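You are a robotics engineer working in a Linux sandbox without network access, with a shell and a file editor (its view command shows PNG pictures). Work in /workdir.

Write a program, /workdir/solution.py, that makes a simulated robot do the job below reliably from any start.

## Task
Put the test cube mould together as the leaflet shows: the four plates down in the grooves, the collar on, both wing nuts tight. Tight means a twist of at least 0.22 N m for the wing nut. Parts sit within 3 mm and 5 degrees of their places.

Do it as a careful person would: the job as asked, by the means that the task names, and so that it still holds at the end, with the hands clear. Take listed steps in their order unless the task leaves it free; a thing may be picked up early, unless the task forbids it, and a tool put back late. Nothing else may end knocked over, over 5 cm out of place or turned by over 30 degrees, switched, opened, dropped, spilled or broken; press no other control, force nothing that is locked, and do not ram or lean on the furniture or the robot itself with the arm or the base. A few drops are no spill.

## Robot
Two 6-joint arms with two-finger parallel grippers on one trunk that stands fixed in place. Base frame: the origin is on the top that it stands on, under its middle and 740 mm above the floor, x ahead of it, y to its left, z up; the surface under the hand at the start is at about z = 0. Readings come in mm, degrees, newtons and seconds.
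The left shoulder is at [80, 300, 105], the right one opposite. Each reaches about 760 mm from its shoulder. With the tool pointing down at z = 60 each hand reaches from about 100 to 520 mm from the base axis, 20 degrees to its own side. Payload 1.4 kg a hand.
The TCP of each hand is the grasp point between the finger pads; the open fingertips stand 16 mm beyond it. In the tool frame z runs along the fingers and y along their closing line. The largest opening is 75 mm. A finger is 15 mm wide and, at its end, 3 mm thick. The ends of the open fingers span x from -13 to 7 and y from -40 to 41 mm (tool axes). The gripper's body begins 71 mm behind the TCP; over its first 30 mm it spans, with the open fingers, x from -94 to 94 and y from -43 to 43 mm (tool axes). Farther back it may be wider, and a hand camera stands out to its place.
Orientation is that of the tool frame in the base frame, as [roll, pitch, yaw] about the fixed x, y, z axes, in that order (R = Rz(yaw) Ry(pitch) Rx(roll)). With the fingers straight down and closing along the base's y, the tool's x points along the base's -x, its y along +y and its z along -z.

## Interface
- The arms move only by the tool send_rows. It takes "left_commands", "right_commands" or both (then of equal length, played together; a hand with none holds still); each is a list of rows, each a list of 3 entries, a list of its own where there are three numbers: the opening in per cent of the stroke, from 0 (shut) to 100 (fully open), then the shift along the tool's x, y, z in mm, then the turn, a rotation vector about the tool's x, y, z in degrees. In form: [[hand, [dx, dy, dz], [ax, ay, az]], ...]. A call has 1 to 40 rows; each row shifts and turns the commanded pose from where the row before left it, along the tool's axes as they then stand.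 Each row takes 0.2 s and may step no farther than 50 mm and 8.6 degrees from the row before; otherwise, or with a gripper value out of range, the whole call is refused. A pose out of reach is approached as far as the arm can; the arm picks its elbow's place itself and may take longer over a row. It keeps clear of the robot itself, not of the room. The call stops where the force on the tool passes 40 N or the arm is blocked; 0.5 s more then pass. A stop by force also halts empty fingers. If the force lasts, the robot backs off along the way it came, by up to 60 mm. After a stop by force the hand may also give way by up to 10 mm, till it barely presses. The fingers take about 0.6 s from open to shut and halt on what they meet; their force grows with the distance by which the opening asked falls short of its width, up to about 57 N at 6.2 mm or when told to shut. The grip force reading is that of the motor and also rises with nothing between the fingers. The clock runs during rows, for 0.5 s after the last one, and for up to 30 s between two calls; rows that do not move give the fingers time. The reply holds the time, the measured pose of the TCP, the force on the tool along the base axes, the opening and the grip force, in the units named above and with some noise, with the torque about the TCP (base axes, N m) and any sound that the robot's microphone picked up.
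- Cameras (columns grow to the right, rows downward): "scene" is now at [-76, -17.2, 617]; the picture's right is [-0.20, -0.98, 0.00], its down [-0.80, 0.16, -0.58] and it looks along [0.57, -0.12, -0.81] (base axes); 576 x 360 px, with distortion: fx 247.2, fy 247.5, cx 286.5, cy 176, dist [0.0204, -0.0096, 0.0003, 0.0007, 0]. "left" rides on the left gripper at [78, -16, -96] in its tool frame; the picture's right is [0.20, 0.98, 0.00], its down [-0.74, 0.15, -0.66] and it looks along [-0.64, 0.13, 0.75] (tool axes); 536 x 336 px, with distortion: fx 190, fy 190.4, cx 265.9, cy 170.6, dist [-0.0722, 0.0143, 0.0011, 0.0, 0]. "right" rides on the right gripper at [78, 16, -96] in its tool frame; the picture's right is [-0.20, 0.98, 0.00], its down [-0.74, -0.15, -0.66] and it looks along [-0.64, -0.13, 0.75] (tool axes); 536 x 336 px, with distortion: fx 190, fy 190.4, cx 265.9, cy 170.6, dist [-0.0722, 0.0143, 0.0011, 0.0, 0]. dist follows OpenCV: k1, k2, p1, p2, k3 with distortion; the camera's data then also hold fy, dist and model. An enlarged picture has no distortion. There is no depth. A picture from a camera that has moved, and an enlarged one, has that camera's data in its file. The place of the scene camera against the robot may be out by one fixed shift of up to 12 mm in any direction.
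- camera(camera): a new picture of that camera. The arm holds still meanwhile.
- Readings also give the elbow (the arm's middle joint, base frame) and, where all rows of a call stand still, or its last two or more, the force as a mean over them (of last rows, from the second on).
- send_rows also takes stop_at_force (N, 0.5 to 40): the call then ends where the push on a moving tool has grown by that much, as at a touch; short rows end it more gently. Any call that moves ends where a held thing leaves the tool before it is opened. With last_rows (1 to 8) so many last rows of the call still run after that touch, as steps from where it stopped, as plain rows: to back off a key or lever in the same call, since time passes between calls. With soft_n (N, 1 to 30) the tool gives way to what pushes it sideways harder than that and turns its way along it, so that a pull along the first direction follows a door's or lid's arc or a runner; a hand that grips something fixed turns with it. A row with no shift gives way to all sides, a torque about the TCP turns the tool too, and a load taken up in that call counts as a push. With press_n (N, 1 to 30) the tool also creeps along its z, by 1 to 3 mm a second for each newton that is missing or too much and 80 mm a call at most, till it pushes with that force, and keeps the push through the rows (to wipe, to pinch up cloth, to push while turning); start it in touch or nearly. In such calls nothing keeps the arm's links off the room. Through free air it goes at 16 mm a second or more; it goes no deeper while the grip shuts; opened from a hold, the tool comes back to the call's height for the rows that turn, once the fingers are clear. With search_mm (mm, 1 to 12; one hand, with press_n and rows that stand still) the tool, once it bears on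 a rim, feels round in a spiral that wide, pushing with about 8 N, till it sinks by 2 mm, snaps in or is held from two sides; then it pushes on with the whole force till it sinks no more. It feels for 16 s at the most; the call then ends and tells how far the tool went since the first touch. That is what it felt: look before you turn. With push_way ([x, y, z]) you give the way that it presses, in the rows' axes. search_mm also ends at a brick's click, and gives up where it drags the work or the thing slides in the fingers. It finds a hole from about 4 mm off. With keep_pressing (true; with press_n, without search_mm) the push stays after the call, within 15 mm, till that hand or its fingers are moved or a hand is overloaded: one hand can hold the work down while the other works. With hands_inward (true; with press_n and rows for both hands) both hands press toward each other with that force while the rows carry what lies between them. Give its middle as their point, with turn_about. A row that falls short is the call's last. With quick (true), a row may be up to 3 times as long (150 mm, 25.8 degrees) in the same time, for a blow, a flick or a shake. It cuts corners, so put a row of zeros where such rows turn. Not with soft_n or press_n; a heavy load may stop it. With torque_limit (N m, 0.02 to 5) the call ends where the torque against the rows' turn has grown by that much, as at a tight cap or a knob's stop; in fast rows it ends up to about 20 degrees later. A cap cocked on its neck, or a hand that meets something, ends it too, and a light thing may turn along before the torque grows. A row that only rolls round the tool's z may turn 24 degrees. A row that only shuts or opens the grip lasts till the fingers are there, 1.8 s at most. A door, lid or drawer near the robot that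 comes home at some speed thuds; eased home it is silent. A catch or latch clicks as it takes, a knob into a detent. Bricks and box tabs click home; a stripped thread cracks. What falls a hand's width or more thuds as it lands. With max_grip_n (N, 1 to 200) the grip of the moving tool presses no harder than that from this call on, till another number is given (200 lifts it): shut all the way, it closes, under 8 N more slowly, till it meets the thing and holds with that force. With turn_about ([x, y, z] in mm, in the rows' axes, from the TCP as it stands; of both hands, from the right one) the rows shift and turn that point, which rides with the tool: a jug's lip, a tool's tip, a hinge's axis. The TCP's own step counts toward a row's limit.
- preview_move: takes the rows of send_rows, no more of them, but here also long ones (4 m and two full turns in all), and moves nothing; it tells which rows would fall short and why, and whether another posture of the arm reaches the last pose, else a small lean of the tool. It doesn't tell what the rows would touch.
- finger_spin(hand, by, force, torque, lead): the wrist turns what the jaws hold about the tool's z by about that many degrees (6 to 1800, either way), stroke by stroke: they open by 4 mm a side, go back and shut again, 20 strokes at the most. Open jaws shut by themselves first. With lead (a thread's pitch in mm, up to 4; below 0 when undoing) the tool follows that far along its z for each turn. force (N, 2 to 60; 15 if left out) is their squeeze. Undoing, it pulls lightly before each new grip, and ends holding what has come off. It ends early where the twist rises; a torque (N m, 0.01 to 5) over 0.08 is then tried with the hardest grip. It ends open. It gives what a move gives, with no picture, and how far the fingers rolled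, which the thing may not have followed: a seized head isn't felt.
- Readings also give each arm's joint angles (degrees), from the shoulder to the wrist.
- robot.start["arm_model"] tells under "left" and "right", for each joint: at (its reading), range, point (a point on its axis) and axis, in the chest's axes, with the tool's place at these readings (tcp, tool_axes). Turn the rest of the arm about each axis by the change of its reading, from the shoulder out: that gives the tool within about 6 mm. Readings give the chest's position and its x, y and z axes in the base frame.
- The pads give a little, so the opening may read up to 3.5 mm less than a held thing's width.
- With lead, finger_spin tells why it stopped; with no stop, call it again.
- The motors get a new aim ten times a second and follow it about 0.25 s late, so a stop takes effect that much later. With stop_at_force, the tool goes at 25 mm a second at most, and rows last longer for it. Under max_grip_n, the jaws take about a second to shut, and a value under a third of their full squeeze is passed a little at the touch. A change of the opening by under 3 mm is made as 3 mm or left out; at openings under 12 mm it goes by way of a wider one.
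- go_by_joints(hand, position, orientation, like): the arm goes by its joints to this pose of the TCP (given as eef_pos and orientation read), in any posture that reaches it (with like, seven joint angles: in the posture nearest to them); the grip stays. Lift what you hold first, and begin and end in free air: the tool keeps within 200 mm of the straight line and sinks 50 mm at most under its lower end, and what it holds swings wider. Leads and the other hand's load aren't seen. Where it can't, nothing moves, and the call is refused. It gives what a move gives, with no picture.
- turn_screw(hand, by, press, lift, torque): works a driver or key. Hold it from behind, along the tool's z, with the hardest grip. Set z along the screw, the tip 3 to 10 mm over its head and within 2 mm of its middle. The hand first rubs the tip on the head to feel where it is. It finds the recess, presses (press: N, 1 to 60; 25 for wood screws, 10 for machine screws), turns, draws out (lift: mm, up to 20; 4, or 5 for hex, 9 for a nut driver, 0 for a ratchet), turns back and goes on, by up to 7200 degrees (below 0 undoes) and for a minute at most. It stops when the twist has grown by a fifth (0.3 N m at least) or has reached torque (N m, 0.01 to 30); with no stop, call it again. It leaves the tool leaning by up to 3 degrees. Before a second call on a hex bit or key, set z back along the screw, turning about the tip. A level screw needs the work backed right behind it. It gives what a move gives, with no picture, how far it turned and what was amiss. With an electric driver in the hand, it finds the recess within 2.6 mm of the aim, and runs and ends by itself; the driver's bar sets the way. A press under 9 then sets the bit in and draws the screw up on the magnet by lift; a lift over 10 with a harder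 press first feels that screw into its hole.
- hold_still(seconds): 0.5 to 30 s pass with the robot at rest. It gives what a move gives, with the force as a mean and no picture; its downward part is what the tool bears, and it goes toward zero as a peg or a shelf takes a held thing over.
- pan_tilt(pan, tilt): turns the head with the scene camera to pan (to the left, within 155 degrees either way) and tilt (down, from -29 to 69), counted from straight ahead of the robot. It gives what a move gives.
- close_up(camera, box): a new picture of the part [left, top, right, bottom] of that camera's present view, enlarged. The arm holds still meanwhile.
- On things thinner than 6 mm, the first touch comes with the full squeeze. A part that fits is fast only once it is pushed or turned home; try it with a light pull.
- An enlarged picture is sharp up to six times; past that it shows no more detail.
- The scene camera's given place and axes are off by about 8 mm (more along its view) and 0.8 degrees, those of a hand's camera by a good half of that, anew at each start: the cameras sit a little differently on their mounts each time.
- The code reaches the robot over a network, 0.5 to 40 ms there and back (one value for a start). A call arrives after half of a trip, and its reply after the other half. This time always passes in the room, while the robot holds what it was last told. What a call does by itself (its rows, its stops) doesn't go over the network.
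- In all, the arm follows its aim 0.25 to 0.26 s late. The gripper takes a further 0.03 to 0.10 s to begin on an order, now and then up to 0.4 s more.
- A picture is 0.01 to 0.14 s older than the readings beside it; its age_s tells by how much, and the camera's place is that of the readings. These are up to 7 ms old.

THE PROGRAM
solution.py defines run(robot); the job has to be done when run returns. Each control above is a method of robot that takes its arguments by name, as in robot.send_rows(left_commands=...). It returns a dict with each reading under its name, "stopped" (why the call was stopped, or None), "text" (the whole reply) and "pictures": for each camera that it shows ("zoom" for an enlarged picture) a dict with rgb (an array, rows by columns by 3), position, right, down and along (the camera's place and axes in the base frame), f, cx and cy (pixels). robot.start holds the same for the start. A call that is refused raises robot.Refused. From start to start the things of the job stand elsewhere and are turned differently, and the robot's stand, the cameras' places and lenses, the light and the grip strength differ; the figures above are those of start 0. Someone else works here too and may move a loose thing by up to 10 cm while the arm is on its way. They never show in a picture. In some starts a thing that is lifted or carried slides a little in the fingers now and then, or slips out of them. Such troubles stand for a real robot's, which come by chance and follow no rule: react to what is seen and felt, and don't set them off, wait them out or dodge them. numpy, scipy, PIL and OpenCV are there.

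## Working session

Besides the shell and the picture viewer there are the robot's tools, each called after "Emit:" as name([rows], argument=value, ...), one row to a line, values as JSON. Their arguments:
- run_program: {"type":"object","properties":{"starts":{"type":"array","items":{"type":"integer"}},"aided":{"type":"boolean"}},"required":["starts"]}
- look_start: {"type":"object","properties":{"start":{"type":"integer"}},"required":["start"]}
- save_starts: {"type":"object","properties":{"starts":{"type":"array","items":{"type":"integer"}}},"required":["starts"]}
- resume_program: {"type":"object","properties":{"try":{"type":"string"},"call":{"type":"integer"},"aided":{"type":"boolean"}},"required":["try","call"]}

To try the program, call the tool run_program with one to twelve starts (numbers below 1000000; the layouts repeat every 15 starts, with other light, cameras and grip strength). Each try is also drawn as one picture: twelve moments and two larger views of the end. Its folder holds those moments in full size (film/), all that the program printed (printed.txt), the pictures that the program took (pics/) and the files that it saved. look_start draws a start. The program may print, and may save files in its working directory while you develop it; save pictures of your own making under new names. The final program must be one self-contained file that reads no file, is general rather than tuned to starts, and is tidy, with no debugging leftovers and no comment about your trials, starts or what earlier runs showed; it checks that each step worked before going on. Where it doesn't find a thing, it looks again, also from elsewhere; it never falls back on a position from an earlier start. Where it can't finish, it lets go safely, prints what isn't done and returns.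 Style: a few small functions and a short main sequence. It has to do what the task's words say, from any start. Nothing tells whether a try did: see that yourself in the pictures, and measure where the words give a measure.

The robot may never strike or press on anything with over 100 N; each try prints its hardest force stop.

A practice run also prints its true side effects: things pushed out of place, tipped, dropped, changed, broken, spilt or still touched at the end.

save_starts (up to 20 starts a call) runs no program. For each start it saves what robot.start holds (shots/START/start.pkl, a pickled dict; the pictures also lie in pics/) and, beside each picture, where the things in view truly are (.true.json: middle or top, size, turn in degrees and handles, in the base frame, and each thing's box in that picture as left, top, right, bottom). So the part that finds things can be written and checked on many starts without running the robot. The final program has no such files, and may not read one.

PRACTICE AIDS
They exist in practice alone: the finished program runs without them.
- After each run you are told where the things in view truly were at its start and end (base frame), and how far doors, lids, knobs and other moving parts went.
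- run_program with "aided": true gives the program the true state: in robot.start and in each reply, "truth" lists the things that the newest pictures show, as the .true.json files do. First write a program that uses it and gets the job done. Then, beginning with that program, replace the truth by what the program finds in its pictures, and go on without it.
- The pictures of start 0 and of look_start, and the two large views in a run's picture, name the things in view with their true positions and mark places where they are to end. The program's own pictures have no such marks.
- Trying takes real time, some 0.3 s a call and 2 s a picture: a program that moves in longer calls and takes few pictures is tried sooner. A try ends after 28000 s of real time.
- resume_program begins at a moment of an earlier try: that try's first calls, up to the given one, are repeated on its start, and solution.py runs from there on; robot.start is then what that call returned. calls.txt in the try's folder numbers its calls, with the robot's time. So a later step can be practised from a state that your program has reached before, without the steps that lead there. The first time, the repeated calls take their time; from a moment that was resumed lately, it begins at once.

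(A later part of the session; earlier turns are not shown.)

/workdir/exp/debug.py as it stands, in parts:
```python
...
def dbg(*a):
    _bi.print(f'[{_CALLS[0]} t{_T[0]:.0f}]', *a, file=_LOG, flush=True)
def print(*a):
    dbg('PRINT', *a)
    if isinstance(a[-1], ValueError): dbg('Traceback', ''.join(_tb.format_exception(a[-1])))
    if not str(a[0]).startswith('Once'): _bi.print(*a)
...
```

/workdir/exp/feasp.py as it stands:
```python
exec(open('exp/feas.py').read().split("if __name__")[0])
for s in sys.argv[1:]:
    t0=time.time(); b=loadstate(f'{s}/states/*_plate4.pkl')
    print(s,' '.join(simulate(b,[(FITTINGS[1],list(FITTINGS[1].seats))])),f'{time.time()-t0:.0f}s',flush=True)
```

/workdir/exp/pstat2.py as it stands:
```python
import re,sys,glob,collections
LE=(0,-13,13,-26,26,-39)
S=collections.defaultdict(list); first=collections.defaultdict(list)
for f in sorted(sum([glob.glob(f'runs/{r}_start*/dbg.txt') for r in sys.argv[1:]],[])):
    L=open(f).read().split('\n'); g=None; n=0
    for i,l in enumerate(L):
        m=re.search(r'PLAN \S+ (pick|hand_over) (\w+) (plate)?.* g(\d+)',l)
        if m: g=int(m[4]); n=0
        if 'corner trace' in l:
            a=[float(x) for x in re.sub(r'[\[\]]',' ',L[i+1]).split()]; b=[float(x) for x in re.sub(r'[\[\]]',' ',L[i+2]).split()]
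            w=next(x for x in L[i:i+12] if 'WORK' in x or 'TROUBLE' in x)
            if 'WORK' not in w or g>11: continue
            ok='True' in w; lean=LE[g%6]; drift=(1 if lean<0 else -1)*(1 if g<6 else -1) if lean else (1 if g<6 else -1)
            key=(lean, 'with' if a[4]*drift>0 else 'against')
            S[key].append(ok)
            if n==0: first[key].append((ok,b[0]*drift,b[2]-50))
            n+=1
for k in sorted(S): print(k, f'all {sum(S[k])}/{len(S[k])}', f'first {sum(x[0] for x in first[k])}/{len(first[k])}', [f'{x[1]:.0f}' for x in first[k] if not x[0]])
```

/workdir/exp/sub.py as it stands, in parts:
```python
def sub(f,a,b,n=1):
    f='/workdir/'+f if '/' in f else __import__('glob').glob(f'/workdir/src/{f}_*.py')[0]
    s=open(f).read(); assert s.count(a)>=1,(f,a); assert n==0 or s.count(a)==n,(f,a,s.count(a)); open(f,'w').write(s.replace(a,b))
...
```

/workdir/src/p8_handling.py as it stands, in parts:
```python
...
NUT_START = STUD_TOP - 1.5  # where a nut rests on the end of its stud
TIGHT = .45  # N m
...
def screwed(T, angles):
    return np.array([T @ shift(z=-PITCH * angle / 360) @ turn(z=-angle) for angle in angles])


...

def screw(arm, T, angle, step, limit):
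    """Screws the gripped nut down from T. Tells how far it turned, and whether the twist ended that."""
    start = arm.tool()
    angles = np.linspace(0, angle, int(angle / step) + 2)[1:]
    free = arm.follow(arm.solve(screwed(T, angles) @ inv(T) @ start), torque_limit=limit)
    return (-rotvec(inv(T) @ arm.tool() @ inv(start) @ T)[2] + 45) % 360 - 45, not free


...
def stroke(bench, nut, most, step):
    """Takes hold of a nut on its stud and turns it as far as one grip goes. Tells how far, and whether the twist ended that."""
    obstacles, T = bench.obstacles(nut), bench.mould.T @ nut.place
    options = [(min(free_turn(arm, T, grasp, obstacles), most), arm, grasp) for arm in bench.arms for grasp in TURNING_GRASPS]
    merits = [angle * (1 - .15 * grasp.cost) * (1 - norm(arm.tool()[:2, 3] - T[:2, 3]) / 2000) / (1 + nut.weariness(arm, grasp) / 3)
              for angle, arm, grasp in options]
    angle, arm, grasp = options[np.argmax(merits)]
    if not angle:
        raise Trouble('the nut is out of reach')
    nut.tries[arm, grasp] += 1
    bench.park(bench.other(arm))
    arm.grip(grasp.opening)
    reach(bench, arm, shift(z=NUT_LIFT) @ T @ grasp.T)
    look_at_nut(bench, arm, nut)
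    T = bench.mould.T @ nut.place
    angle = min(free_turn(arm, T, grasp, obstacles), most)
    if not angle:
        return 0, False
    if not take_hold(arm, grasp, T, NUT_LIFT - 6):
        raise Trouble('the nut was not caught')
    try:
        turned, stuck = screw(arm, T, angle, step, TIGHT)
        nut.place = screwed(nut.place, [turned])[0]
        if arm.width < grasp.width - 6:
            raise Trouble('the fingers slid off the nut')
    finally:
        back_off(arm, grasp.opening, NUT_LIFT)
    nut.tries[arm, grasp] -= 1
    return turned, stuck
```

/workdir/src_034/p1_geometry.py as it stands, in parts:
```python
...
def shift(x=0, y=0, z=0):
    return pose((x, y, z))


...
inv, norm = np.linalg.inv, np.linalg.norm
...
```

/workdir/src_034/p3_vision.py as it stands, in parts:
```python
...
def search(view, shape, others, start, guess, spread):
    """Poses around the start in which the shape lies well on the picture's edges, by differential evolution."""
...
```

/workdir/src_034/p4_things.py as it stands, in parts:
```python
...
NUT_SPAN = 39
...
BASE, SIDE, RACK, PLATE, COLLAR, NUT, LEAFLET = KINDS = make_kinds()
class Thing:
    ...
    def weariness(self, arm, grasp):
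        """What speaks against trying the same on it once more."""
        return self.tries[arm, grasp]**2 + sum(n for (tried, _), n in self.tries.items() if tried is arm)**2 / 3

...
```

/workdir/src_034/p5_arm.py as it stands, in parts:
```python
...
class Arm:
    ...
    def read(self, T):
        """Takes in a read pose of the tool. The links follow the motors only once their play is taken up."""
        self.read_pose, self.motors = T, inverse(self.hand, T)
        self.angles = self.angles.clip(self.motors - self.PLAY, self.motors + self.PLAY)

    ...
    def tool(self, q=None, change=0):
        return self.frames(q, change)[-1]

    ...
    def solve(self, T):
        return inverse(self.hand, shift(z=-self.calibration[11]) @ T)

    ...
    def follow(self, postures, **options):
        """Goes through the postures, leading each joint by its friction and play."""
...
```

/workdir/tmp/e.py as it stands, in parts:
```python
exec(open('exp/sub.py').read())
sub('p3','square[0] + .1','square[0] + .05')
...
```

```bash
cd /workdir && cat > exp/nstat.py <<'EOF'
import re,sys,glob
for f in sorted(sum([glob.glob(f'runs/{r}_start*/dbg.txt') for r in sys.argv[1:]],[])):
    L=[re.sub(' +',' ',l).replace('[ ','[') for l in open(f).read().split('\n') if 'stops so far' not in l]
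    for i,l in enumerate(L):
        if re.search(r'NUT \S+ gap 7.50',l):
            s=next((j for j in range(i,min(i+25,len(L))) if 'SCREW' in L[j] or 'TROUBLE' in L[j]),None)
            if s is None or 'TROUBLE' in L[s]: print(f[5:-8],l.split()[0],'no screw',L[s] if s else ''); continue
            n=next(j for j in range(s+1,len(L)) if ' NUT ' in L[j] or 'TROUBLE' in L[j])
            st=[L[j] for j in range(i,s) if ' line ' in L[j]][-1]; m=re.search(r'miss \[(.*?)\] F=\[(.*?)\]',st)
            se=[L[j] for j in range(i,s) if 'settle' in L[j]][-1]; lean=re.search(r'\|\S+?,(\S+?),',se)[1]
            k=re.search(r'-> (\S+) \w+ twist.* dz (\S+) w (\S+) F=\[(.*)\]',L[s])
            print(f[5:-8],l.split()[0],'lean',lean,'miss',m[1].split()[:3],'F',m[2].split()[2],'turn',k[1],'dz',k[2],'w',k[3],'F',k[4],'|',L[n].split(']',1)[1][:50])
EOF
python3 - 031 032 034 < exp/nstat.py | sed "s/'//g" | cut -c1-190
```

```text
031_start41 [410 lean -0.4 miss [-0.3, -0.2, 0.2] F -1.4 turn 164.3 dz 0.3 w 14.7 F 0.9 -3.5 -0.3 |  NUT -120 gap 6.93 off [-0. -0.1 2. 1.1 -0.3 -0.8]
031_start41 [594 lean 38.4 miss [0., -0.6, -0.4] F 1.2 turn 89.5 dz -0.8 w 14.7 F -8.1 0.2 -0.3 |  NUT 120 gap 7.19 off [-0.1 -0.3 0.5 0.2 0. 0.9] 
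031_start43 [290 lean -0.4 miss [-0.1, -0., 0.5] F -0.3 turn 223.8 dz -0.4 w 37.8 F 0.8 -1.3 0.8 |  NUT -120 gap 6.72 off [0.4 -0. 1.4 0.4 0.1 0.1] 
031_start43 [1015 lean 0.4 miss [-0.4, 0.4, -0.7] F 1.4 turn 216.4 dz -1.1 w 14.7 F 1.9 2.6 0.5 |  NUT 120 gap 6.75 off [-0.2 0.3 0.7 1.5 0.1 0.9] 
031_start45 [375 lean -0.1 miss [0.2, 0.4, 0.2] F 1.4 turn 224.2 dz 0.3 w 37.7 F 1. -1.5 -1.2 |  NUT -120 gap 6.72 off [0.3 0.2 1.2 0.8 -0.1 0.3] 
031_start46 [588 lean 0.1 miss [0.4, 0.2, -0.1] F -1.1 turn 224.4 dz -1.0 w 37.8 F 0.7 0.1 1.8 |  NUT -120 gap 6.72 off [0.1 -0.2 0.4 0.1 0.1 -0.6]
031_start48 [514 lean -0.4 miss [-0.1, -0.7, 0.5] F -2.3 turn 149.7 dz -0.4 w 37.7 F 1.5 -1.5 0.7 |  NUT 120 gap 6.98 off [0.2 -0.5 0.9 -0.6 0.5 0.3] 
031_start48 [744 lean 0.2 miss [0.2, 0.6, 0.2] F 1.3 turn 156.1 dz -0.1 w 14.8 F 0.8 2.4 1.8 |  NUT -120 gap 6.96 off [0.1 -0.2 0.5 -0.2 -0. 0.6]
031_start49 [286 lean -0.8 miss [-0.9, -0.4, 1.2] F -2.8 turn 179.1 dz -0.1 w 37.7 F 2.6 -1.9 -1.  |  NUT -120 gap 6.88 off [0. 0.1 0.6 -0.2 -0.2 0.5] 
031_start49 [486 lean 0.6 miss [-0.6, 0.5, 0.6] F 0.2 turn 209.4 dz -0.5 w 14.6 F 2.5 2.3 -0.9 |  NUT 120 gap 6.77 off [-0.1 -0.1 0.1 0.5 -0.1 -0.3
031_start50 [316 lean -0.0 miss [-0.2, 0.1, 0.1] F 1.2 turn 223.7 dz -1.1 w 14.8 F 2.2 -1.2 3.4 |  NUT -120 gap 6.72 off [-0.1 0.2 1.1 0.2 -0.4 -2. 
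031_start51 [678 lean 12.9 miss [0.1, 0.6, 1.6] F 0.5 turn 112.1 dz -0.5 w 14.6 F -0.4 1.1 1.3 |  NUT -120 gap 7.11 off [-0.1 -0.1 0. 0.1 0.4 0.8] 
031_start51 [879 lean -0.1 miss [0.6, -0.7, 0.2] F 1. turn 149.0 dz -0.4 w 14.6 F 5. 1.3 2.4 |  NUT 120 gap 6.98 off [0.1 0. 0.3 -0.5 0.2 0.3] 
031_start52 [397 lean 0.1 miss [0.1, -0.6, -1.] F -0.1 turn 224.0 dz 0.5 w 37.7 F 1.5 -1.7 0.1 |  NUT -120 gap 6.72 off [0. -0.2 1.2 0.3 0. -0.1] 
031_start52 [596 lean 26.1 miss [-0.2, 0.4, -0.9] F -0.6 turn 59.6 dz -0.3 w 14.7 F -6.5 -4.9 -0.5 |  NUT 120 gap 7.29 off [-0.2 -0.2 0.6 -0.5 0.2 0.2]
031_start59 [321 lean 49.4 miss [-0.8, -0.5, -0.1] F 0.2 turn 97.0 dz -3.0 w 14.6 F -8.6 0.3 0.1 |  NUT 120 gap 7.16 off [0.1 -0.2 1. -1. 0.3 -0.6] 
031_start68 [505 lean -0.0 miss [-0.9, -0.2, -0.1] F 1.4 turn 224.2 dz -0.3 w 14.7 F 1.9 -1.1 -0.2 |  NUT -120 gap 6.72 off [0.1 -0.3 0.1 0.2 0.5 -1. ]
031_start69 [328 lean -0.1 miss [-0.6, -1.2, -0.7] F 1. turn 148.8 dz 0.2 w 37.7 F 3.5 0.9 0.5 |  NUT 120 gap 6.98 off [-0.2 -0.1 -0.2 -0.2 -0.2 -0
031_start69 [332 lean -0.1 miss [-0.6, -1.2, -0.7] F 1. turn 148.8 dz 0.2 w 37.7 F 3.5 0.9 0.5 |  NUT 120 gap 6.98 off [-0.2 -0.1 -0.2 -0.2 -0.2 -0
032_start47 [301 lean -0.2 miss [0.1, -0.3, 0.5] F -1.5 turn 223.8 dz -0.8 w 37.8 F 0.7 -0.3 0.2 |  NUT -120 gap 6.72 off [-0.1 -0.2 1.2 0.2 -0.1 -0.
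032_start47 [480 lean 38.7 miss [0., -0., 0.7] F 2.6 turn 89.1 dz 0.1 w 14.8 F -6.4 2.7 0.  |  NUT 120 gap 7.19 off [-0.2 -0.1 -0.5 -0.3 0.2 1.2
032_start55 [481 lean -13.2 miss [-0.2, -0.5, -0.5] F 1.7 turn 67.2 dz 0.2 w 14.7 F 0.6 -2. 3.9 |  NUT -120 gap 7.27 off [-0.1 0.2 1.7 -0.2 0.2 3.7]
032_start55 [1009 lean -0.2 miss [0.9, -1., 0.2] F 1.4 turn 201.3 dz -0.7 w 37.8 F 2.5 -1.6 2.  |  NUT 120 gap 6.80 off [0.1 -0.4 -0.4 0.3 -0.1 -0. 
032_start57 [319 lean 0.4 miss [0.2, 0.5, 0.3] F 0.8 turn 217.1 dz -1.4 w 14.9 F 1.7 2.7 2.1 |  NUT -120 gap 6.75 off [0. -0.2 1.3 0.7 0. -0.3] 
032_start57 [497 lean 0.1 miss [-0.2, -0.5, 0.8] F -0.7 turn 171.5 dz -0.7 w 38.0 F -1.2 -0.3 2.2 |  NUT 120 gap 6.90 off [0.1 0.1 -1.3 -0. 0.4 0.2] 
032_start58 [320 lean -0.6 miss [-0.4, 0.1, 0.5] F 0.1 turn 224.0 dz -0.4 w 37.7 F -0.1 -0.9 0.4 |  NUT -120 gap 6.72 off [0. -0.2 1.1 0.2 0.1 -0.4] 
032_start58 [486 lean 0.4 miss [-0., -0., 0.1] F 2.1 turn 216.4 dz -1.5 w 14.6 F 2.8 1.8 0.  |  NUT 120 gap 6.75 off [-0. 0.6 0.4 0.8 -0.2 2. ] 
032_start60 [375 lean 0.0 miss [0.4, -0.1, 0.6] F 0.7 turn 223.6 dz 0.4 w 37.8 F -0.2 -0.7 -0.1 |  NUT -120 gap 6.72 off [0.3 0.3 0.6 0.6 -0.1 0.5] 
032_start60 [611 lean 13.0 miss [0.5, 1.1, 0.5] F -2.8 turn 157.3 dz -0.4 w 14.8 F -4. -1.8 0.1 |  NUT 120 gap 6.95 off [0. -0. -0.4 0.4 -0.3 0.5] 
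032_start61 [383 lean 0.0 miss [-0.5, 0., 0.4] F 0.6 turn 216.4 dz -0.5 w 37.7 F 2.5 -1. 0.9 |  NUT -120 gap 6.75 off [-0.2 -0.1 0.6 -0.1 -0.1 -0
032_start61 [832 lean 12.9 miss [0.1, -0.7, 0.] F 1.9 turn 104.4 dz -0.9 w 37.7 F -6.3 2.1 0.  |  NUT 120 gap 7.14 off [0.1 -0.2 0.3 -0.6 -0.1 1.3]
032_start65 [304 lean -0.1 miss [0.4, -0.1, -0.4] F 2.3 turn 224.7 dz -1.0 w 14.7 F 2.9 -1.7 1.2 |  NUT -120 gap 6.72 off [0.2 0.3 0.5 -0.7 0.2 -1.2]
032_start65 [504 lean -0.2 miss [0.2, -0.8, -0.4] F 0.9 turn 164.3 dz -0.5 w 14.7 F 1. 1.4 -0.7 |  NUT 120 gap 6.93 off [-0.1 0.2 0.4 0.5 -0.4 1.4] 
032_start66 [403 lean 13.0 miss [-0.9, -1.3, -0.8] F 0.9 turn 186.9 dz -0.5 w 14.9 F -4.5 -5.8 -0.8 |  NUT -120 gap 6.85 off [0.1 0.5 -0. 0.8 -0.3 1.2] 
032_start66 [586 lean -0.2 miss [-0.6, 0.2, -0.4] F 1.7 turn 171.4 dz -0.7 w 38.0 F 3.9 0.8 -0.4 |  NUT 120 gap 6.90 off [-0.1 -0.1 -0.4 0.1 -0. -0.5
032_start67 [326 lean 0.2 miss [0.3, 0.4, 0.8] F 1.2 turn 216.9 dz -1.6 w 14.6 F 4.3 3.4 0.7 |  NUT -120 gap 6.75 off [-0.1 -0. 0.9 1.1 -0.1 -0.1
032_start67 [513 lean 26.1 miss [-0.2, -0.5, 0.2] F -0.7 turn 59.1 dz 0.1 w 14.6 F -5.6 -4.2 0.5 |  NUT 120 gap 7.29 off [-0. 0. 0.5 -0.4 0.2 1.5] 
032_start74 [327 lean 0.2 miss [0.3, 0.4, 0.4] F 2.3 turn 164.5 dz -0.5 w 14.8 F -0.1 4.3 -0.3 |  NUT -120 gap 6.93 off [-0.2 0.4 1.1 1. -0.2 0.8] 
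032_start74 [548 lean 38.5 miss [0.3, -0.7, 0.4] F 1.6 turn 89.7 dz -2.9 w 14.8 F -8. 2.6 0.2 |  NUT 120 gap 7.19 off [0.2 0.4 0.9 0.5 0.2 0.8] 
032_start83 [388 lean 0.2 miss [0.3, -0.4, 0.4] F 1. turn 224.3 dz -0.5 w 14.8 F 1.9 -2.1 3.2 |  NUT -120 gap 6.72 off [-0.1 0. 0.8 -0. -0.1 -0.8]
032_start83 [733 lean 0.2 miss [0.4, 0.5, 0.2] F -0.2 turn 186.6 dz -1.3 w 14.8 F 6.2 1.9 0.4 |  NUT 120 gap 6.85 off [-0.3 0.7 0.1 -0.3 -0.6 0.6]
032_start84 [346 lean -0.2 miss [0.2, 0.2, 0.9] F 2.1 turn 149.2 dz 1.0 w 37.7 F 3.1 1.2 0.2 |  NUT 120 gap 6.98 off [-0.2 0.3 -0.2 -0.1 -0. -0. 
032_start84 [350 lean -0.2 miss [0.2, 0.2, 0.9] F 2.1 turn 149.2 dz 1.0 w 37.7 F 3.1 1.2 0.2 |  NUT 120 gap 6.98 off [-0.2 0.3 -0.2 -0.1 -0. -0. 
032_start84 [650 lean -13.3 miss [-0.2, -0.3, 0.2] F -1.6 turn 126.9 dz 0.6 w 14.8 F 1.2 4.3 -3.  |  NUT -120 gap 7.06 off [0.2 0. 0.2 -0. 0.2 -0.3] 
034_start104 [298 lean 49.5 miss [0.4, -1.2, 1.] F 0.8 turn 97.5 dz -2.8 w 14.7 F -8.6 0.8 -0.1 |  NUT 120 gap 7.16 off [-0.1 0. 0.4 -0.1 0.3 -0.3] 
034_start104 [627 lean 0.1 miss [-0.2, -0.5, 0.7] F 0.9 turn 156.9 dz -0.7 w 14.7 F 1.5 2.2 0.6 |  NUT -120 gap 6.96 off [0.4 -0.3 0.6 -0.6 0.3 0.1]
034_start114 [323 lean 0.1 miss [0.2, 0.5, -0.3] F -2. turn 149.6 dz -0.5 w 37.8 F 2.4 1.1 3.8 |  TROUBLE the nut is not where it was
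034_start114 [399 lean -13.2 miss [0., 0.8, -0.8] F 1.2 turn 81.5 dz 0.3 w 37.8 F -0.2 5.3 -1.8 |  TROUBLE the right arm fell short of its aim
034_start114 [738 lean -0.0 miss [0.4, 0.6, 0.] F 1.3 turn 164.4 dz -0.5 w 37.8 F 3.9 -1.1 4.3 |  NUT 120 gap 6.93 off [0.2 -0. -0.9 -0. 0.3 0.1] 
034_start71 [772 lean -0.5 miss [0.1, -0.5, -0.5] F 0.2 turn 164.0 dz 0.5 w 37.8 F -0.4 -1.9 4.2 |  NUT -120 gap 6.93 off [-0.2 0.2 0.6 -0.2 0.1 0.4]
034_start71 [978 lean 38.6 miss [0., 0.1, -0.1] F -2.3 turn 119.9 dz -1.4 w 14.8 F -8. -1.3 -0.5 |  NUT 120 gap 7.08 off [-0.2 -0.1 0.5 -0.6 -0.3 0.7
034_start77 [381 lean -0.3 miss [-0.6, 0.2, 0.2] F 1.3 turn 164.7 dz -0.7 w 14.4 F 0.9 -2.4 -3.5 |  NUT -120 gap 6.93 off [-0.1 -0.5 1.2 -1. 0. -0.2]
034_start77 [591 lean 12.9 miss [0.7, 1.1, 0.7] F -0.8 turn 156.9 dz -0.2 w 37.8 F -1.5 0.5 2.4 |  NUT 120 gap 6.96 off [-0.1 -0.3 -0.6 -0.4 0.2 -0.
034_start78 [492 lean 0.5 miss [-0.6, -0.6, -0.1] F 0.8 turn 216.3 dz -1.9 w 37.7 F -0.8 0.1 1.2 |  NUT -120 gap 6.75 off [0.2 0.3 0.9 -0.6 0.1 -1.9]
034_start78 [686 lean -0.4 miss [-0.7, -0.4, -0.3] F 0.6 turn 157.2 dz -0.2 w 14.6 F -1. -0.2 1.  |  NUT 120 gap 6.95 off [-0.2 -0.2 0.6 0.1 -0.2 0.2]
034_start79 [340 lean -13.6 miss [-0.8, 0.9, -2.7] F -1.4 turn 186.8 dz 1.1 w 14.7 F -1.6 -0.5 -0.8 |  NUT -120 gap 6.85 off [0.2 -0.1 1.2 -0.6 0.2 -1.8
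034_start79 [569 lean 0.4 miss [-0.2, -0.2, -0.7] F 1.2 turn 194.1 dz -0.8 w 37.8 F 0.8 -0.1 1.3 |  NUT 120 gap 6.83 off [-0.3 -0.1 -0. -0. -0.3 0.9]
034_start85 [448 lean -0.2 miss [-0.7, -0.4, -0.6] F 1.2 turn 216.9 dz 1.2 w 37.8 F -0.2 -1.8 4.7 |  TROUBLE the nut is not where it was
034_start85 [529 lean -0.5 miss [0.3, 0.5, -0.5] F 1.4 turn 172.1 dz 0.3 w 14.6 F 4.1 -1.5 -0.1 |  NUT 120 gap 6.90 off [0. 0.2 0.6 -0.1 0. 0.5] 
034_start85 [748 lean -0.3 miss [-0.1, 0.7, -0.5] F 2. turn 51.9 dz -0.1 w 37.8 F 3.1 1.1 1.1 |  NUT -120 gap 7.32 off [-0.3 0.5 1.6 0.2 -0.6 0.2]
034_start88 [361 lean -0.4 miss [0.1, 0.1, 0.5] F 2. turn 224.4 dz -0.4 w 37.7 F 0.6 -3.7 2.4 |  NUT -120 gap 6.72 off [0.1 0.1 0.4 -0.1 0.1 -0.2]
034_start88 [543 lean 0.7 miss [-0.2, -0.1, -0.2] F 1.9 turn 216.4 dz -0.7 w 14.6 F 3. 1.2 -0.9 |  NUT 120 gap 6.75 off [-0. 0.3 0.6 0.6 -0.2 0.2] 
034_start90 [374 lean 0.0 miss [0.7, -0.1, 0.] F -1.4 turn 223.9 dz 0.0 w 37.8 F 1.3 -0.4 3.3 |  NUT -120 gap 6.72 off [0. 0.2 0.8 0.6 0. 0. ] 
034_start90 [602 lean 13.0 miss [1., 0.5, -0.8] F -1.4 turn 149.5 dz -0.5 w 37.8 F -4.4 -3.3 0.2 |  NUT 120 gap 6.98 off [0.1 -0.3 -0.5 -0.2 0.1 0. ]
034_start91 [393 lean 0.1 miss [-0.5, -0.3, -0.] F 1.6 turn 217.2 dz -0.1 w 37.8 F 1.8 -0.9 5.1 |  NUT -120 gap 6.75 off [-0.2 0. 0.8 0. -0. -0.3] 
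034_start91 [628 lean 12.8 miss [0.3, 0., 0.1] F -0.7 turn 112.1 dz -0.2 w 14.6 F -5.8 0.1 -0.4 |  NUT 120 gap 7.11 off [-0.1 0.3 -0.1 0.1 -0.3 -0.4
034_start95 [344 lean -0.4 miss [-0., 0.7, 0.4] F 0.7 turn 179.6 dz -0.7 w 37.8 F 2.8 -1.5 0.  |  NUT -120 gap 6.88 off [-0. 0.3 0.5 -0.1 -0. 0.5] 
034_start95 [609 lean 0.4 miss [-0.8, -0., -0.] F 2.4 turn 224.7 dz -0.7 w 37.8 F 3. 0.7 0.4 |  NUT 120 gap 6.72 off [0. 0.2 0.2 -0.2 0.2 0.6] 
```

```bash
cd /workdir && python3 - <<'EOF'
exec(open('exp/sub.py').read())
sub('p8', '''def screw(arm, T, angle, step, limit):
    """Screws the gripped nut down from T. Tells how far it turned, and whether the twist ended that."""
    start = arm.tool()
    angles = np.linspace(0, angle, int(angle / step) + 2)[1:]
    free = arm.follow(arm.solve(screwed(T, angles) @ inv(T) @ start), torque_limit=limit)
''', '''def screw(arm, T, angle, step, press):
    """Screws the gripped nut down from T, aiming so many mm deeper. Tells how far it turned, and whether the twist ended that."""
    start = arm.tool()
    angles = np.linspace(0, angle, int(angle / step) + 2)[1:]
    free = arm.follow(arm.solve(shift(z=-press) @ screwed(T, angles) @ inv(T) @ start), torque_limit=TIGHT)
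''')
sub('p8', '''    """Takes hold of a nut on its stud and turns it as far as one grip goes. Tells how far, and whether the twist ended that."""
    obstacles, T = bench.obstacles(nut), bench.mould.T @ nut.place
''', '''    """Takes hold of a nut on its stud and turns it as far as one grip goes. Tells how far, and whether the twist ended that.

    Till its thread has taken, it is better held by the hub, and pressed on lightly.
    """
    obstacles, T, loose = bench.obstacles(nut), bench.mould.T @ nut.place, nut.place[2, 3] > NUT_START - .4
''')
sub('p8', '''/ (1 + nut.weariness(arm, grasp) / 3)
              for angle, arm, grasp in options]''', '''/ (1 + nut.weariness(arm, grasp) / 3)
              / (1 + 1.5 * (loose and grasp.width == NUT_SPAN)) for angle, arm, grasp in options]''')
sub('p8', "screw(arm, T, angle, step, TIGHT)", "screw(arm, T, angle, step, 1 * loose)")
EOF
grep -n "NUT_SPAN" src/p2_shapes.py src/p4_things.py | head -3; echo "TIME_CAP=4800" > tmp/opt.py; ./build.sh dbg tmp/opt.py; python3 - 034_start71 < exp/feasp.py; cp -r src src_036
```

```text
src/p4_things.py:5:NUT_SPAN = 39
src/p4_things.py:89:             grasps(WING_TIPS, WING_LEANS, NUT_SPAN, 13, 0, True) + grasps(HUB, LEANS, 16, 16, 1, True), 14, 2,
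2412 solution.py
034_start71 plate:lg7(0)/13°[0] in[1] plate:lg11(0)/39°[1] in[1] plate:rg11(0)/39°[1] in[2] plate:rg7(0)/13°[8] in[6] 13s
```

Emit:
run_program(starts=[81,82,128,72,86,93,100,105,106,92,94,35])

```text
start 81: the program ran to its end; ended at 2177 s after 897 calls; force stops 0; side effects: none; picture: runs/036_start81/film.png
truly, at the start (base frame, mm): mould base middle [340.0, -79.0, 44.0], turned 117.0 degrees; grooved side middle [123.0, 98.0, 25.0], turned 134.0 degrees; grooved side middle [0.0, -142.0, 25.0], turned 58.0 degrees; cross plate middle [466.0, -346.0, 29.0], turned -45.0 degrees; cross plate middle [497.0, -377.0, 29.0], turned -45.0 degrees; cross plate middle [528.0, -408.0, 29.0], turned -45.0 degrees; cross plate middle [559.0, -439.0, 29.0], turned -45.0 degrees; filling collar middle [666.0, -278.0, 10.0], turned -73.0 degrees; wing nut middle [354.0, 126.0, 8.0], turned -76.0 degrees; leaflet middle [609.0, 149.0, 133.0], turned -44.0 degrees
truly, at the end (base frame, mm): mould base middle [339.0, -78.0, 44.0], turned 117.0 degrees; grooved side middle [313.0, -92.0, 33.0], turned 117.0 degrees; grooved side middle [365.0, -65.0, 33.0], turned -63.0 degrees; cross plate middle [352.0, -104.0, 33.0], turned -63.0 degrees; cross plate middle [301.0, -4.0, 33.0], turned -63.0 degrees; cross plate middle [327.0, -54.0, 33.0], turned -63.0 degrees; cross plate middle [377.0, -153.0, 33.0], turned -62.0 degrees; filling collar middle [339.0, -79.0, 68.0], turned 117.0 degrees; wing nut middle [284.0, 28.0, 90.0], turned -62.0 degrees; wing nut middle [394.0, -185.0, 90.0], turned 137.0 degrees; leaflet middle [609.0, 149.0, 133.0], turned -44.0 degrees
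The mould is together and both nuts are tight.

start 82: the program ran to its end; ended at 2369 s after 1032 calls; force stops 0; side effects: none; picture: runs/036_start82/film.png
truly, at the start (base frame, mm): mould base middle [380.0, -42.0, 44.0], turned -27.0 degrees; grooved side middle [257.0, 191.0, 25.0], turned -117.0 degrees; grooved side middle [132.0, 27.0, 25.0], turned 92.0 degrees; cross plate middle [235.0, -224.0, 29.0], turned -90.0 degrees; cross plate middle [235.0, -268.0, 29.0], turned -90.0 degrees; cross plate middle [235.0, -312.0, 29.0], turned -90.0 degrees; cross plate middle [235.0, -356.0, 29.0], turned -90.0 degrees; filling collar middle [434.0, -328.0, 10.0], turned 3.0 degrees; wing nut middle [418.0, 273.0, 8.0], turned -8.0 degrees; wing nut middle [385.0, 115.0, 8.0], turned -147.0 degrees; leaflet middle [649.0, -51.0, 133.0], turned -88.0 degrees
truly, at the end (base frame, mm): mould base middle [380.0, -42.0, 44.0], turned -27.0 degrees; grooved side middle [394.0, -16.0, 33.0], turned -27.0 degrees; grooved side middle [367.0, -68.0, 33.0], turned 153.0 degrees; cross plate middle [405.0, -54.0, 33.0], turned -28.0 degrees; cross plate middle [356.0, -29.0, 33.0], turned -28.0 degrees; cross plate middle [455.0, -80.0, 33.0], turned 152.0 degrees; cross plate middle [306.0, -3.0, 33.0], turned -28.0 degrees; filling collar middle [380.0, -42.0, 68.0], turned -27.0 degrees; wing nut middle [487.0, -97.0, 90.0], turned -116.0 degrees; wing nut middle [274.0, 13.0, 90.0], turned -51.0 degrees
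The mould is together and both nuts are tight.

start 128: the program ran to its end; ended at 1865 s after 757 calls; force stops 0; side effects: none; picture: runs/036_start128/film.png
truly, at the start (base frame, mm): mould base middle [337.0, 234.0, 45.0], turned 76.0 degrees; grooved side middle [-89.0, 182.0, 25.0], turned -99.0 degrees; grooved side middle [187.0, -36.0, 25.0], turned 70.0 degrees; cross plate middle [416.0, 395.0, 29.0], turned 45.0 degrees; cross plate middle [448.0, 426.0, 29.0], turned 45.0 degrees; cross plate middle [479.0, 457.0, 29.0], turned 45.0 degrees; cross plate middle [510.0, 489.0, 29.0], turned 45.0 degrees; filling collar middle [273.0, 438.0, 10.0], turned 37.0 degrees; wing nut middle [139.0, 127.0, 8.0], turned -3.0 degrees; wing nut middle [149.0, 304.0, 8.0], turned -135.0 degrees; leaflet middle [-105.0, 496.0, 133.0], turned 47.0 degrees
truly, at the end (base frame, mm): mould base middle [337.0, 234.0, 45.0], turned 75.0 degrees; grooved side middle [309.0, 242.0, 34.0], turned 75.0 degrees; grooved side middle [366.0, 227.0, 34.0], turned -105.0 degrees; cross plate middle [316.0, 153.0, 33.0], turned 75.0 degrees; cross plate middle [330.0, 207.0, 34.0], turned 75.0 degrees; cross plate middle [344.0, 261.0, 34.0], turned 75.0 degrees; cross plate middle [359.0, 315.0, 35.0], turned 75.0 degrees; filling collar middle [337.0, 235.0, 69.0], turned 75.0 degrees; wing nut middle [307.0, 118.0, 90.0], turned 48.0 degrees; wing nut middle [367.0, 350.0, 92.0], turned 7.0 degrees
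The mould is together and both nuts are tight.

start 72: the program ran to its end; ended at 1660 s after 700 calls; force stops 0; side effects: none; picture: runs/036_start72/film.png
truly, at the start (base frame, mm): mould base middle [243.0, -132.0, 44.0], turned 174.0 degrees; grooved side middle [307.0, 155.0, 25.0], turned -95.0 degrees; grooved side middle [144.0, 161.0, 25.0], turned -80.0 degrees; cross plate middle [235.0, -324.0, 29.0], turned -90.0 degrees; cross plate middle [235.0, -368.0, 29.0], turned -90.0 degrees; cross plate middle [235.0, -412.0, 29.0], turned -90.0 degrees; cross plate middle [235.0, -456.0, 29.0], turned -90.0 degrees; filling collar middle [463.0, -446.0, 10.0], turned 161.0 degrees; wing nut middle [246.0, 236.0, 8.0], turned -30.0 degrees; wing nut middle [401.0, 8.0, 8.0], turned -110.0 degrees; leaflet middle [607.0, -28.0, 133.0], turned -81.0 degrees
truly, at the end (base frame, mm): mould base middle [243.0, -131.0, 44.0], turned 173.0 degrees; grooved side middle [246.0, -102.0, 33.0], turned -7.0 degrees; grooved side middle [240.0, -161.0, 33.0], turned 173.0 degrees; cross plate middle [326.0, -141.0, 33.0], turned -6.0 degrees; cross plate middle [160.0, -121.0, 33.0], turned -7.0 degrees; cross plate middle [215.0, -128.0, 33.0], turned -7.0 degrees; cross plate middle [271.0, -135.0, 33.0], turned -7.0 degrees; filling collar middle [243.0, -131.0, 68.0], turned 173.0 degrees; wing nut middle [124.0, -117.0, 90.0], turned 74.0 degrees; wing nut middle [362.0, -145.0, 90.0], turned 146.0 degrees
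The mould is together and both nuts are tight.

start 86: the program ran to its end; ended at 2695 s after 1057 calls; force stops 0; side effects: none; picture: runs/036_start86/film.png
truly, at the start (base frame, mm): mould base middle [369.0, 36.0, 44.0], turned 173.0 degrees; grooved side middle [292.0, 466.0, 25.0], turned 158.0 degrees; grooved side middle [382.0, 251.0, 25.0], turned -167.0 degrees; filling collar middle [421.0, -219.0, 10.0], turned 10.0 degrees; wing nut middle [408.0, 346.0, 8.0], turned -86.0 degrees; leaflet middle [637.0, 126.0, 133.0], turned -88.0 degrees
truly, at the end (base frame, mm): mould base middle [367.0, 40.0, 44.0], turned 173.0 degrees; grooved side middle [371.0, 69.0, 33.0], turned -7.0 degrees; grooved side middle [363.0, 10.0, 33.0], turned 173.0 degrees; cross plate middle [395.0, 36.0, 33.0], turned 173.0 degrees; cross plate middle [450.0, 29.0, 33.0], turned 173.0 degrees; cross plate middle [284.0, 51.0, 33.0], turned -7.0 degrees; cross plate middle [340.0, 43.0, 33.0], turned -7.0 degrees; filling collar middle [367.0, 40.0, 68.0], turned -7.0 degrees; wing nut middle [248.0, 55.0, 90.0], turned 52.0 degrees; wing nut middle [486.0, 24.0, 90.0], turned -4.0 degrees; leaflet middle [637.0, 126.0, 133.0], turned -88.0 degrees
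The mould is together and both nuts are tight.

start 93: the program ran to its end; ended at 2004 s after 817 calls; force stops 0; side effects: none; picture: runs/036_start93/film.png
truly, at the start (base frame, mm): mould base middle [166.0, 89.0, 44.0], turned -100.0 degrees; grooved side middle [331.0, 433.0, 25.0], turned -86.0 degrees; grooved side middle [495.0, 287.0, 25.0], turned -79.0 degrees; cross plate middle [235.0, -124.0, 29.0], turned -90.0 degrees; cross plate middle [235.0, -168.0, 29.0], turned -90.0 degrees; cross plate middle [235.0, -212.0, 29.0], turned -90.0 degrees; cross plate middle [235.0, -256.0, 29.0], turned -90.0 degrees; filling collar middle [351.0, 84.0, 10.0], turned -114.0 degrees; wing nut middle [351.0, 257.0, 8.0], turned 131.0 degrees; wing nut middle [196.0, 326.0, 8.0], turned 89.0 degrees; leaflet middle [675.0, 12.0, 133.0], turned -89.0 degrees
truly, at the end (base frame, mm): mould base middle [166.0, 88.0, 44.0], turned -100.0 degrees; grooved side middle [196.0, 83.0, 33.0], turned -100.0 degrees; grooved side middle [137.0, 94.0, 33.0], turned 80.0 degrees; cross plate middle [171.0, 116.0, 33.0], turned -100.0 degrees; cross plate middle [182.0, 171.0, 33.0], turned -101.0 degrees; cross plate middle [152.0, 6.0, 33.0], turned 80.0 degrees; cross plate middle [161.0, 61.0, 33.0], turned -100.0 degrees; filling collar middle [166.0, 89.0, 68.0], turned -100.0 degrees; wing nut middle [145.0, -30.0, 90.0], turned 53.0 degrees; wing nut middle [188.0, 207.0, 90.0], turned 56.0 degrees
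The mould is together and both nuts are tight.

start 100: the program ran to its end; ended at 2194 s after 969 calls; force stops 0; side effects: none; picture: runs/036_start100/film.png
truly, at the start (base frame, mm): mould base middle [279.0, 200.0, 44.0], turned 150.0 degrees; grooved side middle [457.0, 526.0, 25.0], turned -18.0 degrees; grooved side middle [119.0, 533.0, 25.0], turned 26.0 degrees; cross plate middle [235.0, -24.0, 29.0], turned -90.0 degrees; cross plate middle [235.0, -68.0, 29.0], turned -90.0 degrees; cross plate middle [235.0, -112.0, 29.0], turned -90.0 degrees; cross plate middle [235.0, -156.0, 29.0], turned -90.0 degrees; filling collar middle [440.0, -141.0, 10.0], turned -16.0 degrees; wing nut middle [337.0, 417.0, 8.0], turned 7.0 degrees; wing nut middle [316.0, 491.0, 8.0], turned -85.0 degrees; leaflet middle [634.0, 166.0, 133.0], turned -83.0 degrees
truly, at the end (base frame, mm): mould base middle [279.0, 200.0, 44.0], turned 150.0 degrees; grooved side middle [294.0, 225.0, 33.0], turned -30.0 degrees; grooved side middle [264.0, 174.0, 33.0], turned 150.0 degrees; cross plate middle [255.0, 214.0, 33.0], turned -30.0 degrees; cross plate middle [303.0, 186.0, 33.0], turned -30.0 degrees; cross plate middle [351.0, 158.0, 33.0], turned -30.0 degrees; filling collar middle [278.0, 200.0, 68.0], turned 150.0 degrees; wing nut middle [175.0, 260.0, 90.0], turned -27.0 degrees; wing nut middle [382.0, 139.0, 90.0], turned -35.0 degrees; leaflet middle [634.0, 166.0, 133.0], turned -83.0 degrees
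The mould is together and both nuts are tight.

start 105: the program ran to its end; ended at 2103 s after 905 calls; force stops 0; side effects: none; picture: runs/036_start105/film.png
truly, at the start (base frame, mm): mould base middle [312.0, 25.0, 44.0], turned 99.0 degrees; grooved side middle [115.0, 43.0, 25.0], turned -85.0 degrees; grooved side middle [363.0, 349.0, 25.0], turned 5.0 degrees; cross plate middle [235.0, -224.0, 29.0], turned -90.0 degrees; cross plate middle [235.0, -268.0, 29.0], turned -90.0 degrees; cross plate middle [235.0, -312.0, 29.0], turned -90.0 degrees; cross plate middle [235.0, -356.0, 29.0], turned -90.0 degrees; filling collar middle [456.0, -260.0, 10.0], turned 87.0 degrees; wing nut middle [122.0, 212.0, 8.0], turned -79.0 degrees; wing nut middle [501.0, 101.0, 8.0], turned -107.0 degrees; leaflet middle [673.0, 77.0, 133.0], turned -87.0 degrees
truly, at the end (base frame, mm): mould base middle [312.0, 25.0, 44.0], turned 99.0 degrees; grooved side middle [283.0, 20.0, 33.0], turned 99.0 degrees; grooved side middle [341.0, 30.0, 33.0], turned -81.0 degrees; cross plate middle [299.0, 108.0, 33.0], turned -81.0 degrees; cross plate middle [308.0, 53.0, 33.0], turned -81.0 degrees; cross plate middle [325.0, -58.0, 33.0], turned -81.0 degrees; cross plate middle [316.0, -3.0, 33.0], turned -81.0 degrees; filling collar middle [313.0, 26.0, 68.0], turned 99.0 degrees; wing nut middle [331.0, -94.0, 90.0], turned 61.0 degrees; wing nut middle [294.0, 144.0, 90.0], turned -22.0 degrees
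The mould is together and both nuts are tight.

start 106: the program ran to its end; ended at 2523 s after 1052 calls; force stops 0; side effects: none; picture: runs/036_start106/film.png
truly, at the start (base frame, mm): mould base middle [350.0, 245.0, 44.0], turned 172.0 degrees; grooved side middle [325.0, 475.0, 25.0], turned -89.0 degrees; grooved side middle [141.0, 479.0, 25.0], turned 9.0 degrees; cross plate middle [235.0, -24.0, 29.0], turned -90.0 degrees; cross plate middle [235.0, -68.0, 29.0], turned -90.0 degrees; cross plate middle [235.0, -112.0, 29.0], turned -90.0 degrees; cross plate middle [235.0, -156.0, 29.0], turned -90.0 degrees; filling collar middle [428.0, 11.0, 10.0], turned -122.0 degrees; wing nut middle [491.0, 385.0, 8.0], turned 50.0 degrees; wing nut middle [437.0, 435.0, 8.0], turned 85.0 degrees; leaflet middle [672.0, 149.0, 133.0], turned -86.0 degrees
truly, at the end (base frame, mm): mould base middle [350.0, 245.0, 44.0], turned 172.0 degrees; grooved side middle [346.0, 215.0, 33.0], turned 172.0 degrees; grooved side middle [354.0, 274.0, 33.0], turned -8.0 degrees; cross plate middle [433.0, 234.0, 33.0], turned -8.0 degrees; cross plate middle [378.0, 241.0, 33.0], turned 172.0 degrees; cross plate middle [322.0, 249.0, 33.0], turned 172.0 degrees; cross plate middle [267.0, 256.0, 33.0], turned 172.0 degrees; filling collar middle [349.0, 246.0, 68.0], turned 172.0 degrees; wing nut middle [231.0, 261.0, 90.0], turned 127.0 degrees; wing nut middle [469.0, 229.0, 90.0], turned -18.0 degrees
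The mould is together and both nuts are tight.

start 92: the program ran to its end; ended at 2119 s after 883 calls; force stops 0; side effects: none; picture: runs/036_start92/film.png
truly, at the start (base frame, mm): mould base middle [282.0, 14.0, 44.0], turned 147.0 degrees; grooved side middle [404.0, 270.0, 25.0], turned -120.0 degrees; grooved side middle [177.0, 383.0, 25.0], turned 93.0 degrees; cross plate middle [235.0, -124.0, 29.0], turned -90.0 degrees; cross plate middle [235.0, -168.0, 29.0], turned -90.0 degrees; cross plate middle [235.0, -212.0, 29.0], turned -90.0 degrees; cross plate middle [235.0, -256.0, 29.0], turned -90.0 degrees; filling collar middle [416.0, -217.0, 10.0], turned 18.0 degrees; wing nut middle [266.0, 360.0, 8.0], turned 111.0 degrees; wing nut middle [294.0, 213.0, 8.0], turned -118.0 degrees; leaflet middle [665.0, 217.0, 133.0], turned -87.0 degrees
truly, at the end (base frame, mm): mould base middle [282.0, 15.0, 44.0], turned 147.0 degrees; grooved side middle [266.0, -10.0, 33.0], turned 147.0 degrees; grooved side middle [298.0, 40.0, 33.0], turned -33.0 degrees; cross plate middle [212.0, 61.0, 33.0], turned 147.0 degrees; cross plate middle [259.0, 30.0, 33.0], turned -33.0 degrees; cross plate middle [353.0, -31.0, 33.0], turned -33.0 degrees; cross plate middle [306.0, -1.0, 33.0], turned -33.0 degrees; filling collar middle [283.0, 15.0, 68.0], turned 147.0 degrees; wing nut middle [382.0, -51.0, 90.0], turned 3.0 degrees; wing nut middle [182.0, 81.0, 90.0], turned -61.0 degrees; leaflet middle [665.0, 217.0, 133.0], turned -87.0 degrees
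The mould is together and both nuts are tight.

start 94: the program ran to its end; ended at 1809 s after 747 calls; force stops 0; side effects: none; picture: runs/036_start94/film.png
truly, at the start (base frame, mm): mould base middle [214.0, 20.0, 44.0], turned -86.0 degrees; grooved side middle [365.0, 277.0, 25.0], turned -1.0 degrees; grooved side middle [216.0, 352.0, 25.0], turned -93.0 degrees; cross plate middle [235.0, -224.0, 29.0], turned -90.0 degrees; cross plate middle [235.0, -268.0, 29.0], turned -90.0 degrees; cross plate middle [235.0, -312.0, 29.0], turned -90.0 degrees; cross plate middle [235.0, -356.0, 29.0], turned -90.0 degrees; filling collar middle [439.0, -203.0, 10.0], turned -73.0 degrees; wing nut middle [413.0, 43.0, 8.0], turned -116.0 degrees; wing nut middle [353.0, 200.0, 8.0], turned 118.0 degrees; leaflet middle [664.0, 71.0, 133.0], turned -92.0 degrees
truly, at the end (base frame, mm): mould base middle [215.0, 20.0, 44.0], turned -86.0 degrees; grooved side middle [244.0, 22.0, 33.0], turned -86.0 degrees; grooved side middle [185.0, 18.0, 33.0], turned 94.0 degrees; cross plate middle [221.0, -64.0, 33.0], turned -86.0 degrees; cross plate middle [213.0, 48.0, 33.0], turned 95.0 degrees; cross plate middle [209.0, 103.0, 33.0], turned 94.0 degrees; cross plate middle [217.0, -8.0, 33.0], turned -85.0 degrees; filling collar middle [215.0, 19.0, 68.0], turned -86.0 degrees; wing nut middle [224.0, -100.0, 90.0], turned 39.0 degrees; wing nut middle [206.0, 139.0, 90.0], turned -95.0 degrees
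The mould is together and both nuts are tight.

start 35: the program ran to its end; ended at 2172 s after 894 calls; force stops 0; side effects: none; picture: runs/036_start35/film.png
truly, at the start (base frame, mm): mould base middle [267.0, 290.0, 44.0], turned -93.0 degrees; grooved side middle [439.0, 664.0, 25.0], turned -116.0 degrees; grooved side middle [31.0, 590.0, 25.0], turned 123.0 degrees; cross plate middle [235.0, 76.0, 29.0], turned -90.0 degrees; cross plate middle [235.0, 32.0, 29.0], turned -90.0 degrees; cross plate middle [235.0, -12.0, 29.0], turned -90.0 degrees; cross plate middle [235.0, -56.0, 29.0], turned -90.0 degrees; filling collar middle [458.0, 122.0, 10.0], turned -72.0 degrees; wing nut middle [410.0, 378.0, 8.0], turned 174.0 degrees; leaflet middle [681.0, 346.0, 133.0], turned -91.0 degrees
truly, at the end (base frame, mm): mould base middle [267.0, 290.0, 44.0], turned -93.0 degrees; grooved side middle [237.0, 291.0, 33.0], turned 87.0 degrees; grooved side middle [297.0, 288.0, 33.0], turned -93.0 degrees; cross plate middle [269.0, 318.0, 33.0], turned -93.0 degrees; cross plate middle [266.0, 262.0, 33.0], turned -93.0 degrees; cross plate middle [263.0, 206.0, 33.0], turned -93.0 degrees; cross plate middle [271.0, 373.0, 33.0], turned -92.0 degrees; filling collar middle [267.0, 289.0, 68.0], turned 87.0 degrees; wing nut middle [261.0, 170.0, 90.0], turned 89.0 degrees; wing nut middle [273.0, 409.0, 90.0], turned -26.0 degrees; leaflet middle [681.0, 346.0, 133.0], turned -91.0 degrees
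The mould is together and both nuts are tight.
```

```bash
cd /workdir; grep -E "PRINT Once|PRINT Giv|Traceback|SHOVE |ROLL_LEVEL|PLAN.*(set_down|hand_over|put_away)|STOPPED.*force|thud|crack" runs/036_start*/dbg.txt | cut -c9-170; python3 - 036 < exp/pstat2.py; python3 - 036 < exp/nstat.py | sed "s/'//g" | cut -c1-150 | grep -v "NUT"; cat over.sh
```

```text
_start100/dbg.txt:[281 t730] PLAN 8.7 set_down right (339.7,-0.1,0.0|0.0,0.0,125.5) 2.1s
_start100/dbg.txt:[345 t872] PLAN 8.6 set_down left (177.0,488.3,1.9|14.0,0.0,-172.5) 10.0s
_start105/dbg.txt:[61 t143] PLAN 8.3 set_down left (469.1,195.5,0.0|0.0,0.0,61.8) 2.0s
_start105/dbg.txt:[317 t757] PRINT Once more: the nut slipped out of the fingers
_start105/dbg.txt:[348 t825] PLAN 21.6 set_down left (380.0,336.3,8.0|-90.0,0.0,16.1) 10.4s
_start105/dbg.txt:[559 t1288] SHOVE left (114.4,241.8,18.8|165.7,-4.5,-164.4) [ 14.1 -80.8   0. ]
_start105/dbg.txt:[564 t1308] PRINT Once more: the nut is not where it was
_start106/dbg.txt:[118 t322] PRINT Once more: the side slipped out of the fingers
_start106/dbg.txt:[144 t390] PRINT Once more: the side slipped out of the fingers
_start106/dbg.txt:[321 t828] STOPPED send_rows stopped in row 4 (left hand): the force on the tool changed by as much as was asked; the commanded pose now lies on
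_start106/dbg.txt:[321 t828] PRINT Once more: the left hand met something
_start106/dbg.txt:[388 t992] PLAN 19.5 set_down left (323.1,470.6,8.0|90.0,0.0,-134.3) 6.0s
_start106/dbg.txt:[425 t1079] ROLL_LEVEL
_start106/dbg.txt:[440 t1098] PLAN 10.6 set_down left (259.8,462.8,4.4|-33.0,0.0,-129.7) 7.2s
_start106/dbg.txt:[441 t1110] PRINT Once more: the nut slipped out of the fingers
_start106/dbg.txt:[467 t1170] ROLL_LEVEL
_start106/dbg.txt:[483 t1190] PLAN 11.6 set_down left (413.7,-0.8,3.4|-25.0,0.0,-155.2) 5.3s
_start106/dbg.txt:[699 t1738] PLAN 28.5 set_down left (339.0,40.1,8.0|90.0,0.0,7.5) 6.0s
_start106/dbg.txt:[739 t1838] ROLL_LEVEL
_start106/dbg.txt:[756 t1859] PLAN 8.7 set_down right (167.6,121.9,1.9|-14.0,0.0,52.2) 5.9s
_start128/dbg.txt:[119 t341] PRINT Once more: the left arm finds no free way
_start128/dbg.txt:[465 t1203] SHOVE left (142.2,269.7,18.6|-156.4,0.5,70.9) [42.9 58.8  0. ]
_start128/dbg.txt:[501 t1306] ROLL_LEVEL
_start35/dbg.txt:[501 t1277] SHOVE left (174.8,374.8,20.8|-162.9,23.0,157.1) [-87.2 113.    0. ]
_start35/dbg.txt:[545 t1395] PLAN 9.6 set_down left (253.4,582.9,4.4|-33.0,0.0,-119.0) 4.8s
_start81/dbg.txt:[87 t232]    text: send_rows heard: thud
_start81/dbg.txt:[87 t232] PRINT Once more: the side slipped out of the fingers
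_start81/dbg.txt:[258 t687] SHOVE right (657.0,-285.5,20.0|157.8,8.7,92.3) [-55.7 -50.3   0. ]
_start81/dbg.txt:[262 t703] PRINT Once more: the right arm cannot reach that far
_start81/dbg.txt:[263 t705] SHOVE right (653.3,-277.4,19.2|-152.3,-10.3,-95.3) [-81.4  -7.5   0. ]
_start81/dbg.txt:[299 t782] SHOVE right (601.2,-291.8,18.4|155.0,-2.7,113.7) [-90.4  42.2   0. ]
_start82/dbg.txt:[179 t457] PRINT Once more: the plate slipped out of the fingers
_start82/dbg.txt:[214 t554] PLAN 13.7 hand_over left (274.7,157.7,132.2|66.9,24.7,4.8) g5 7.0s
_start82/dbg.txt:[330 t836] PLAN 9.7 set_down right (508.2,-174.0,0.0|0.0,0.0,81.9) 5.3s
_start86/dbg.txt:[277 t691] PRINT Once more: the nut is not where it was
_start86/dbg.txt:[503 t1199] PLAN 9.4 set_down left (316.7,-53.9,1.9|14.0,0.0,100.2) 6.7s
_start92/dbg.txt:[76 t156] PRINT Once more: the side slipped out of the fingers
_start92/dbg.txt:[116 t281] PRINT Once more: the right arm cannot reach that far
_start92/dbg.txt:[318 t771] PRINT Once more: the collar slipped out of the fingers
_start92/dbg.txt:[372 t920] PRINT Once more: the nut is not where it was
_start92/dbg.txt:[580 t1396] PLAN 8.7 set_down left (326.9,-179.2,3.4|25.0,0.0,49.1) 5.6s
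_start93/dbg.txt:[110 t248] PRINT Once more: the plate slipped out of the fingers
_start93/dbg.txt:[271 t688] STOPPED send_rows stopped in row 16 (left hand): the force on the tool changed by as much as was asked; the commanded pose now lies on
_start93/dbg.txt:[322 t809] PLAN 8.7 set_down left (339.1,15.9,3.4|25.0,0.0,8.6) 7.7s
_start93/dbg.txt:[535 t1316] PLAN 8.6 set_down left (361.6,400.4,1.9|14.0,0.0,73.8) 5.0s
_start94/dbg.txt:[445 t1064] PLAN 9.1 set_down left (386.5,18.5,3.4|25.0,0.0,-7.5) 8.2s
(-39, 'with') all 9/10 first 8/9 ['9']
(-26, 'with') all 3/3 first 3/3 []
(-13, 'against') all 2/2 first 2/2 []
(-13, 'with') all 15/15 first 15/15 []
(0, 'against') all 4/4 first 4/4 []
(0, 'with') all 12/13 first 11/12 ['-3']
(13, 'with') all 3/3 first 3/3 []
#!/bin/bash
# over.sh RUNPREFIX : troubles and homes per start
for d in /workdir/runs/$1_start*; do echo "== $(basename $d) $(grep real $d/dbg.txt | tail -1)"; grep -E "PRINT|HOME|Traceback" $d/dbg.txt | sed -E 's/ t[0-9]+\]/]/; s/PRINT Once more: //; s/HOME /+/' | cut -c1-70 | tr '\n' ' '; echo; done
```

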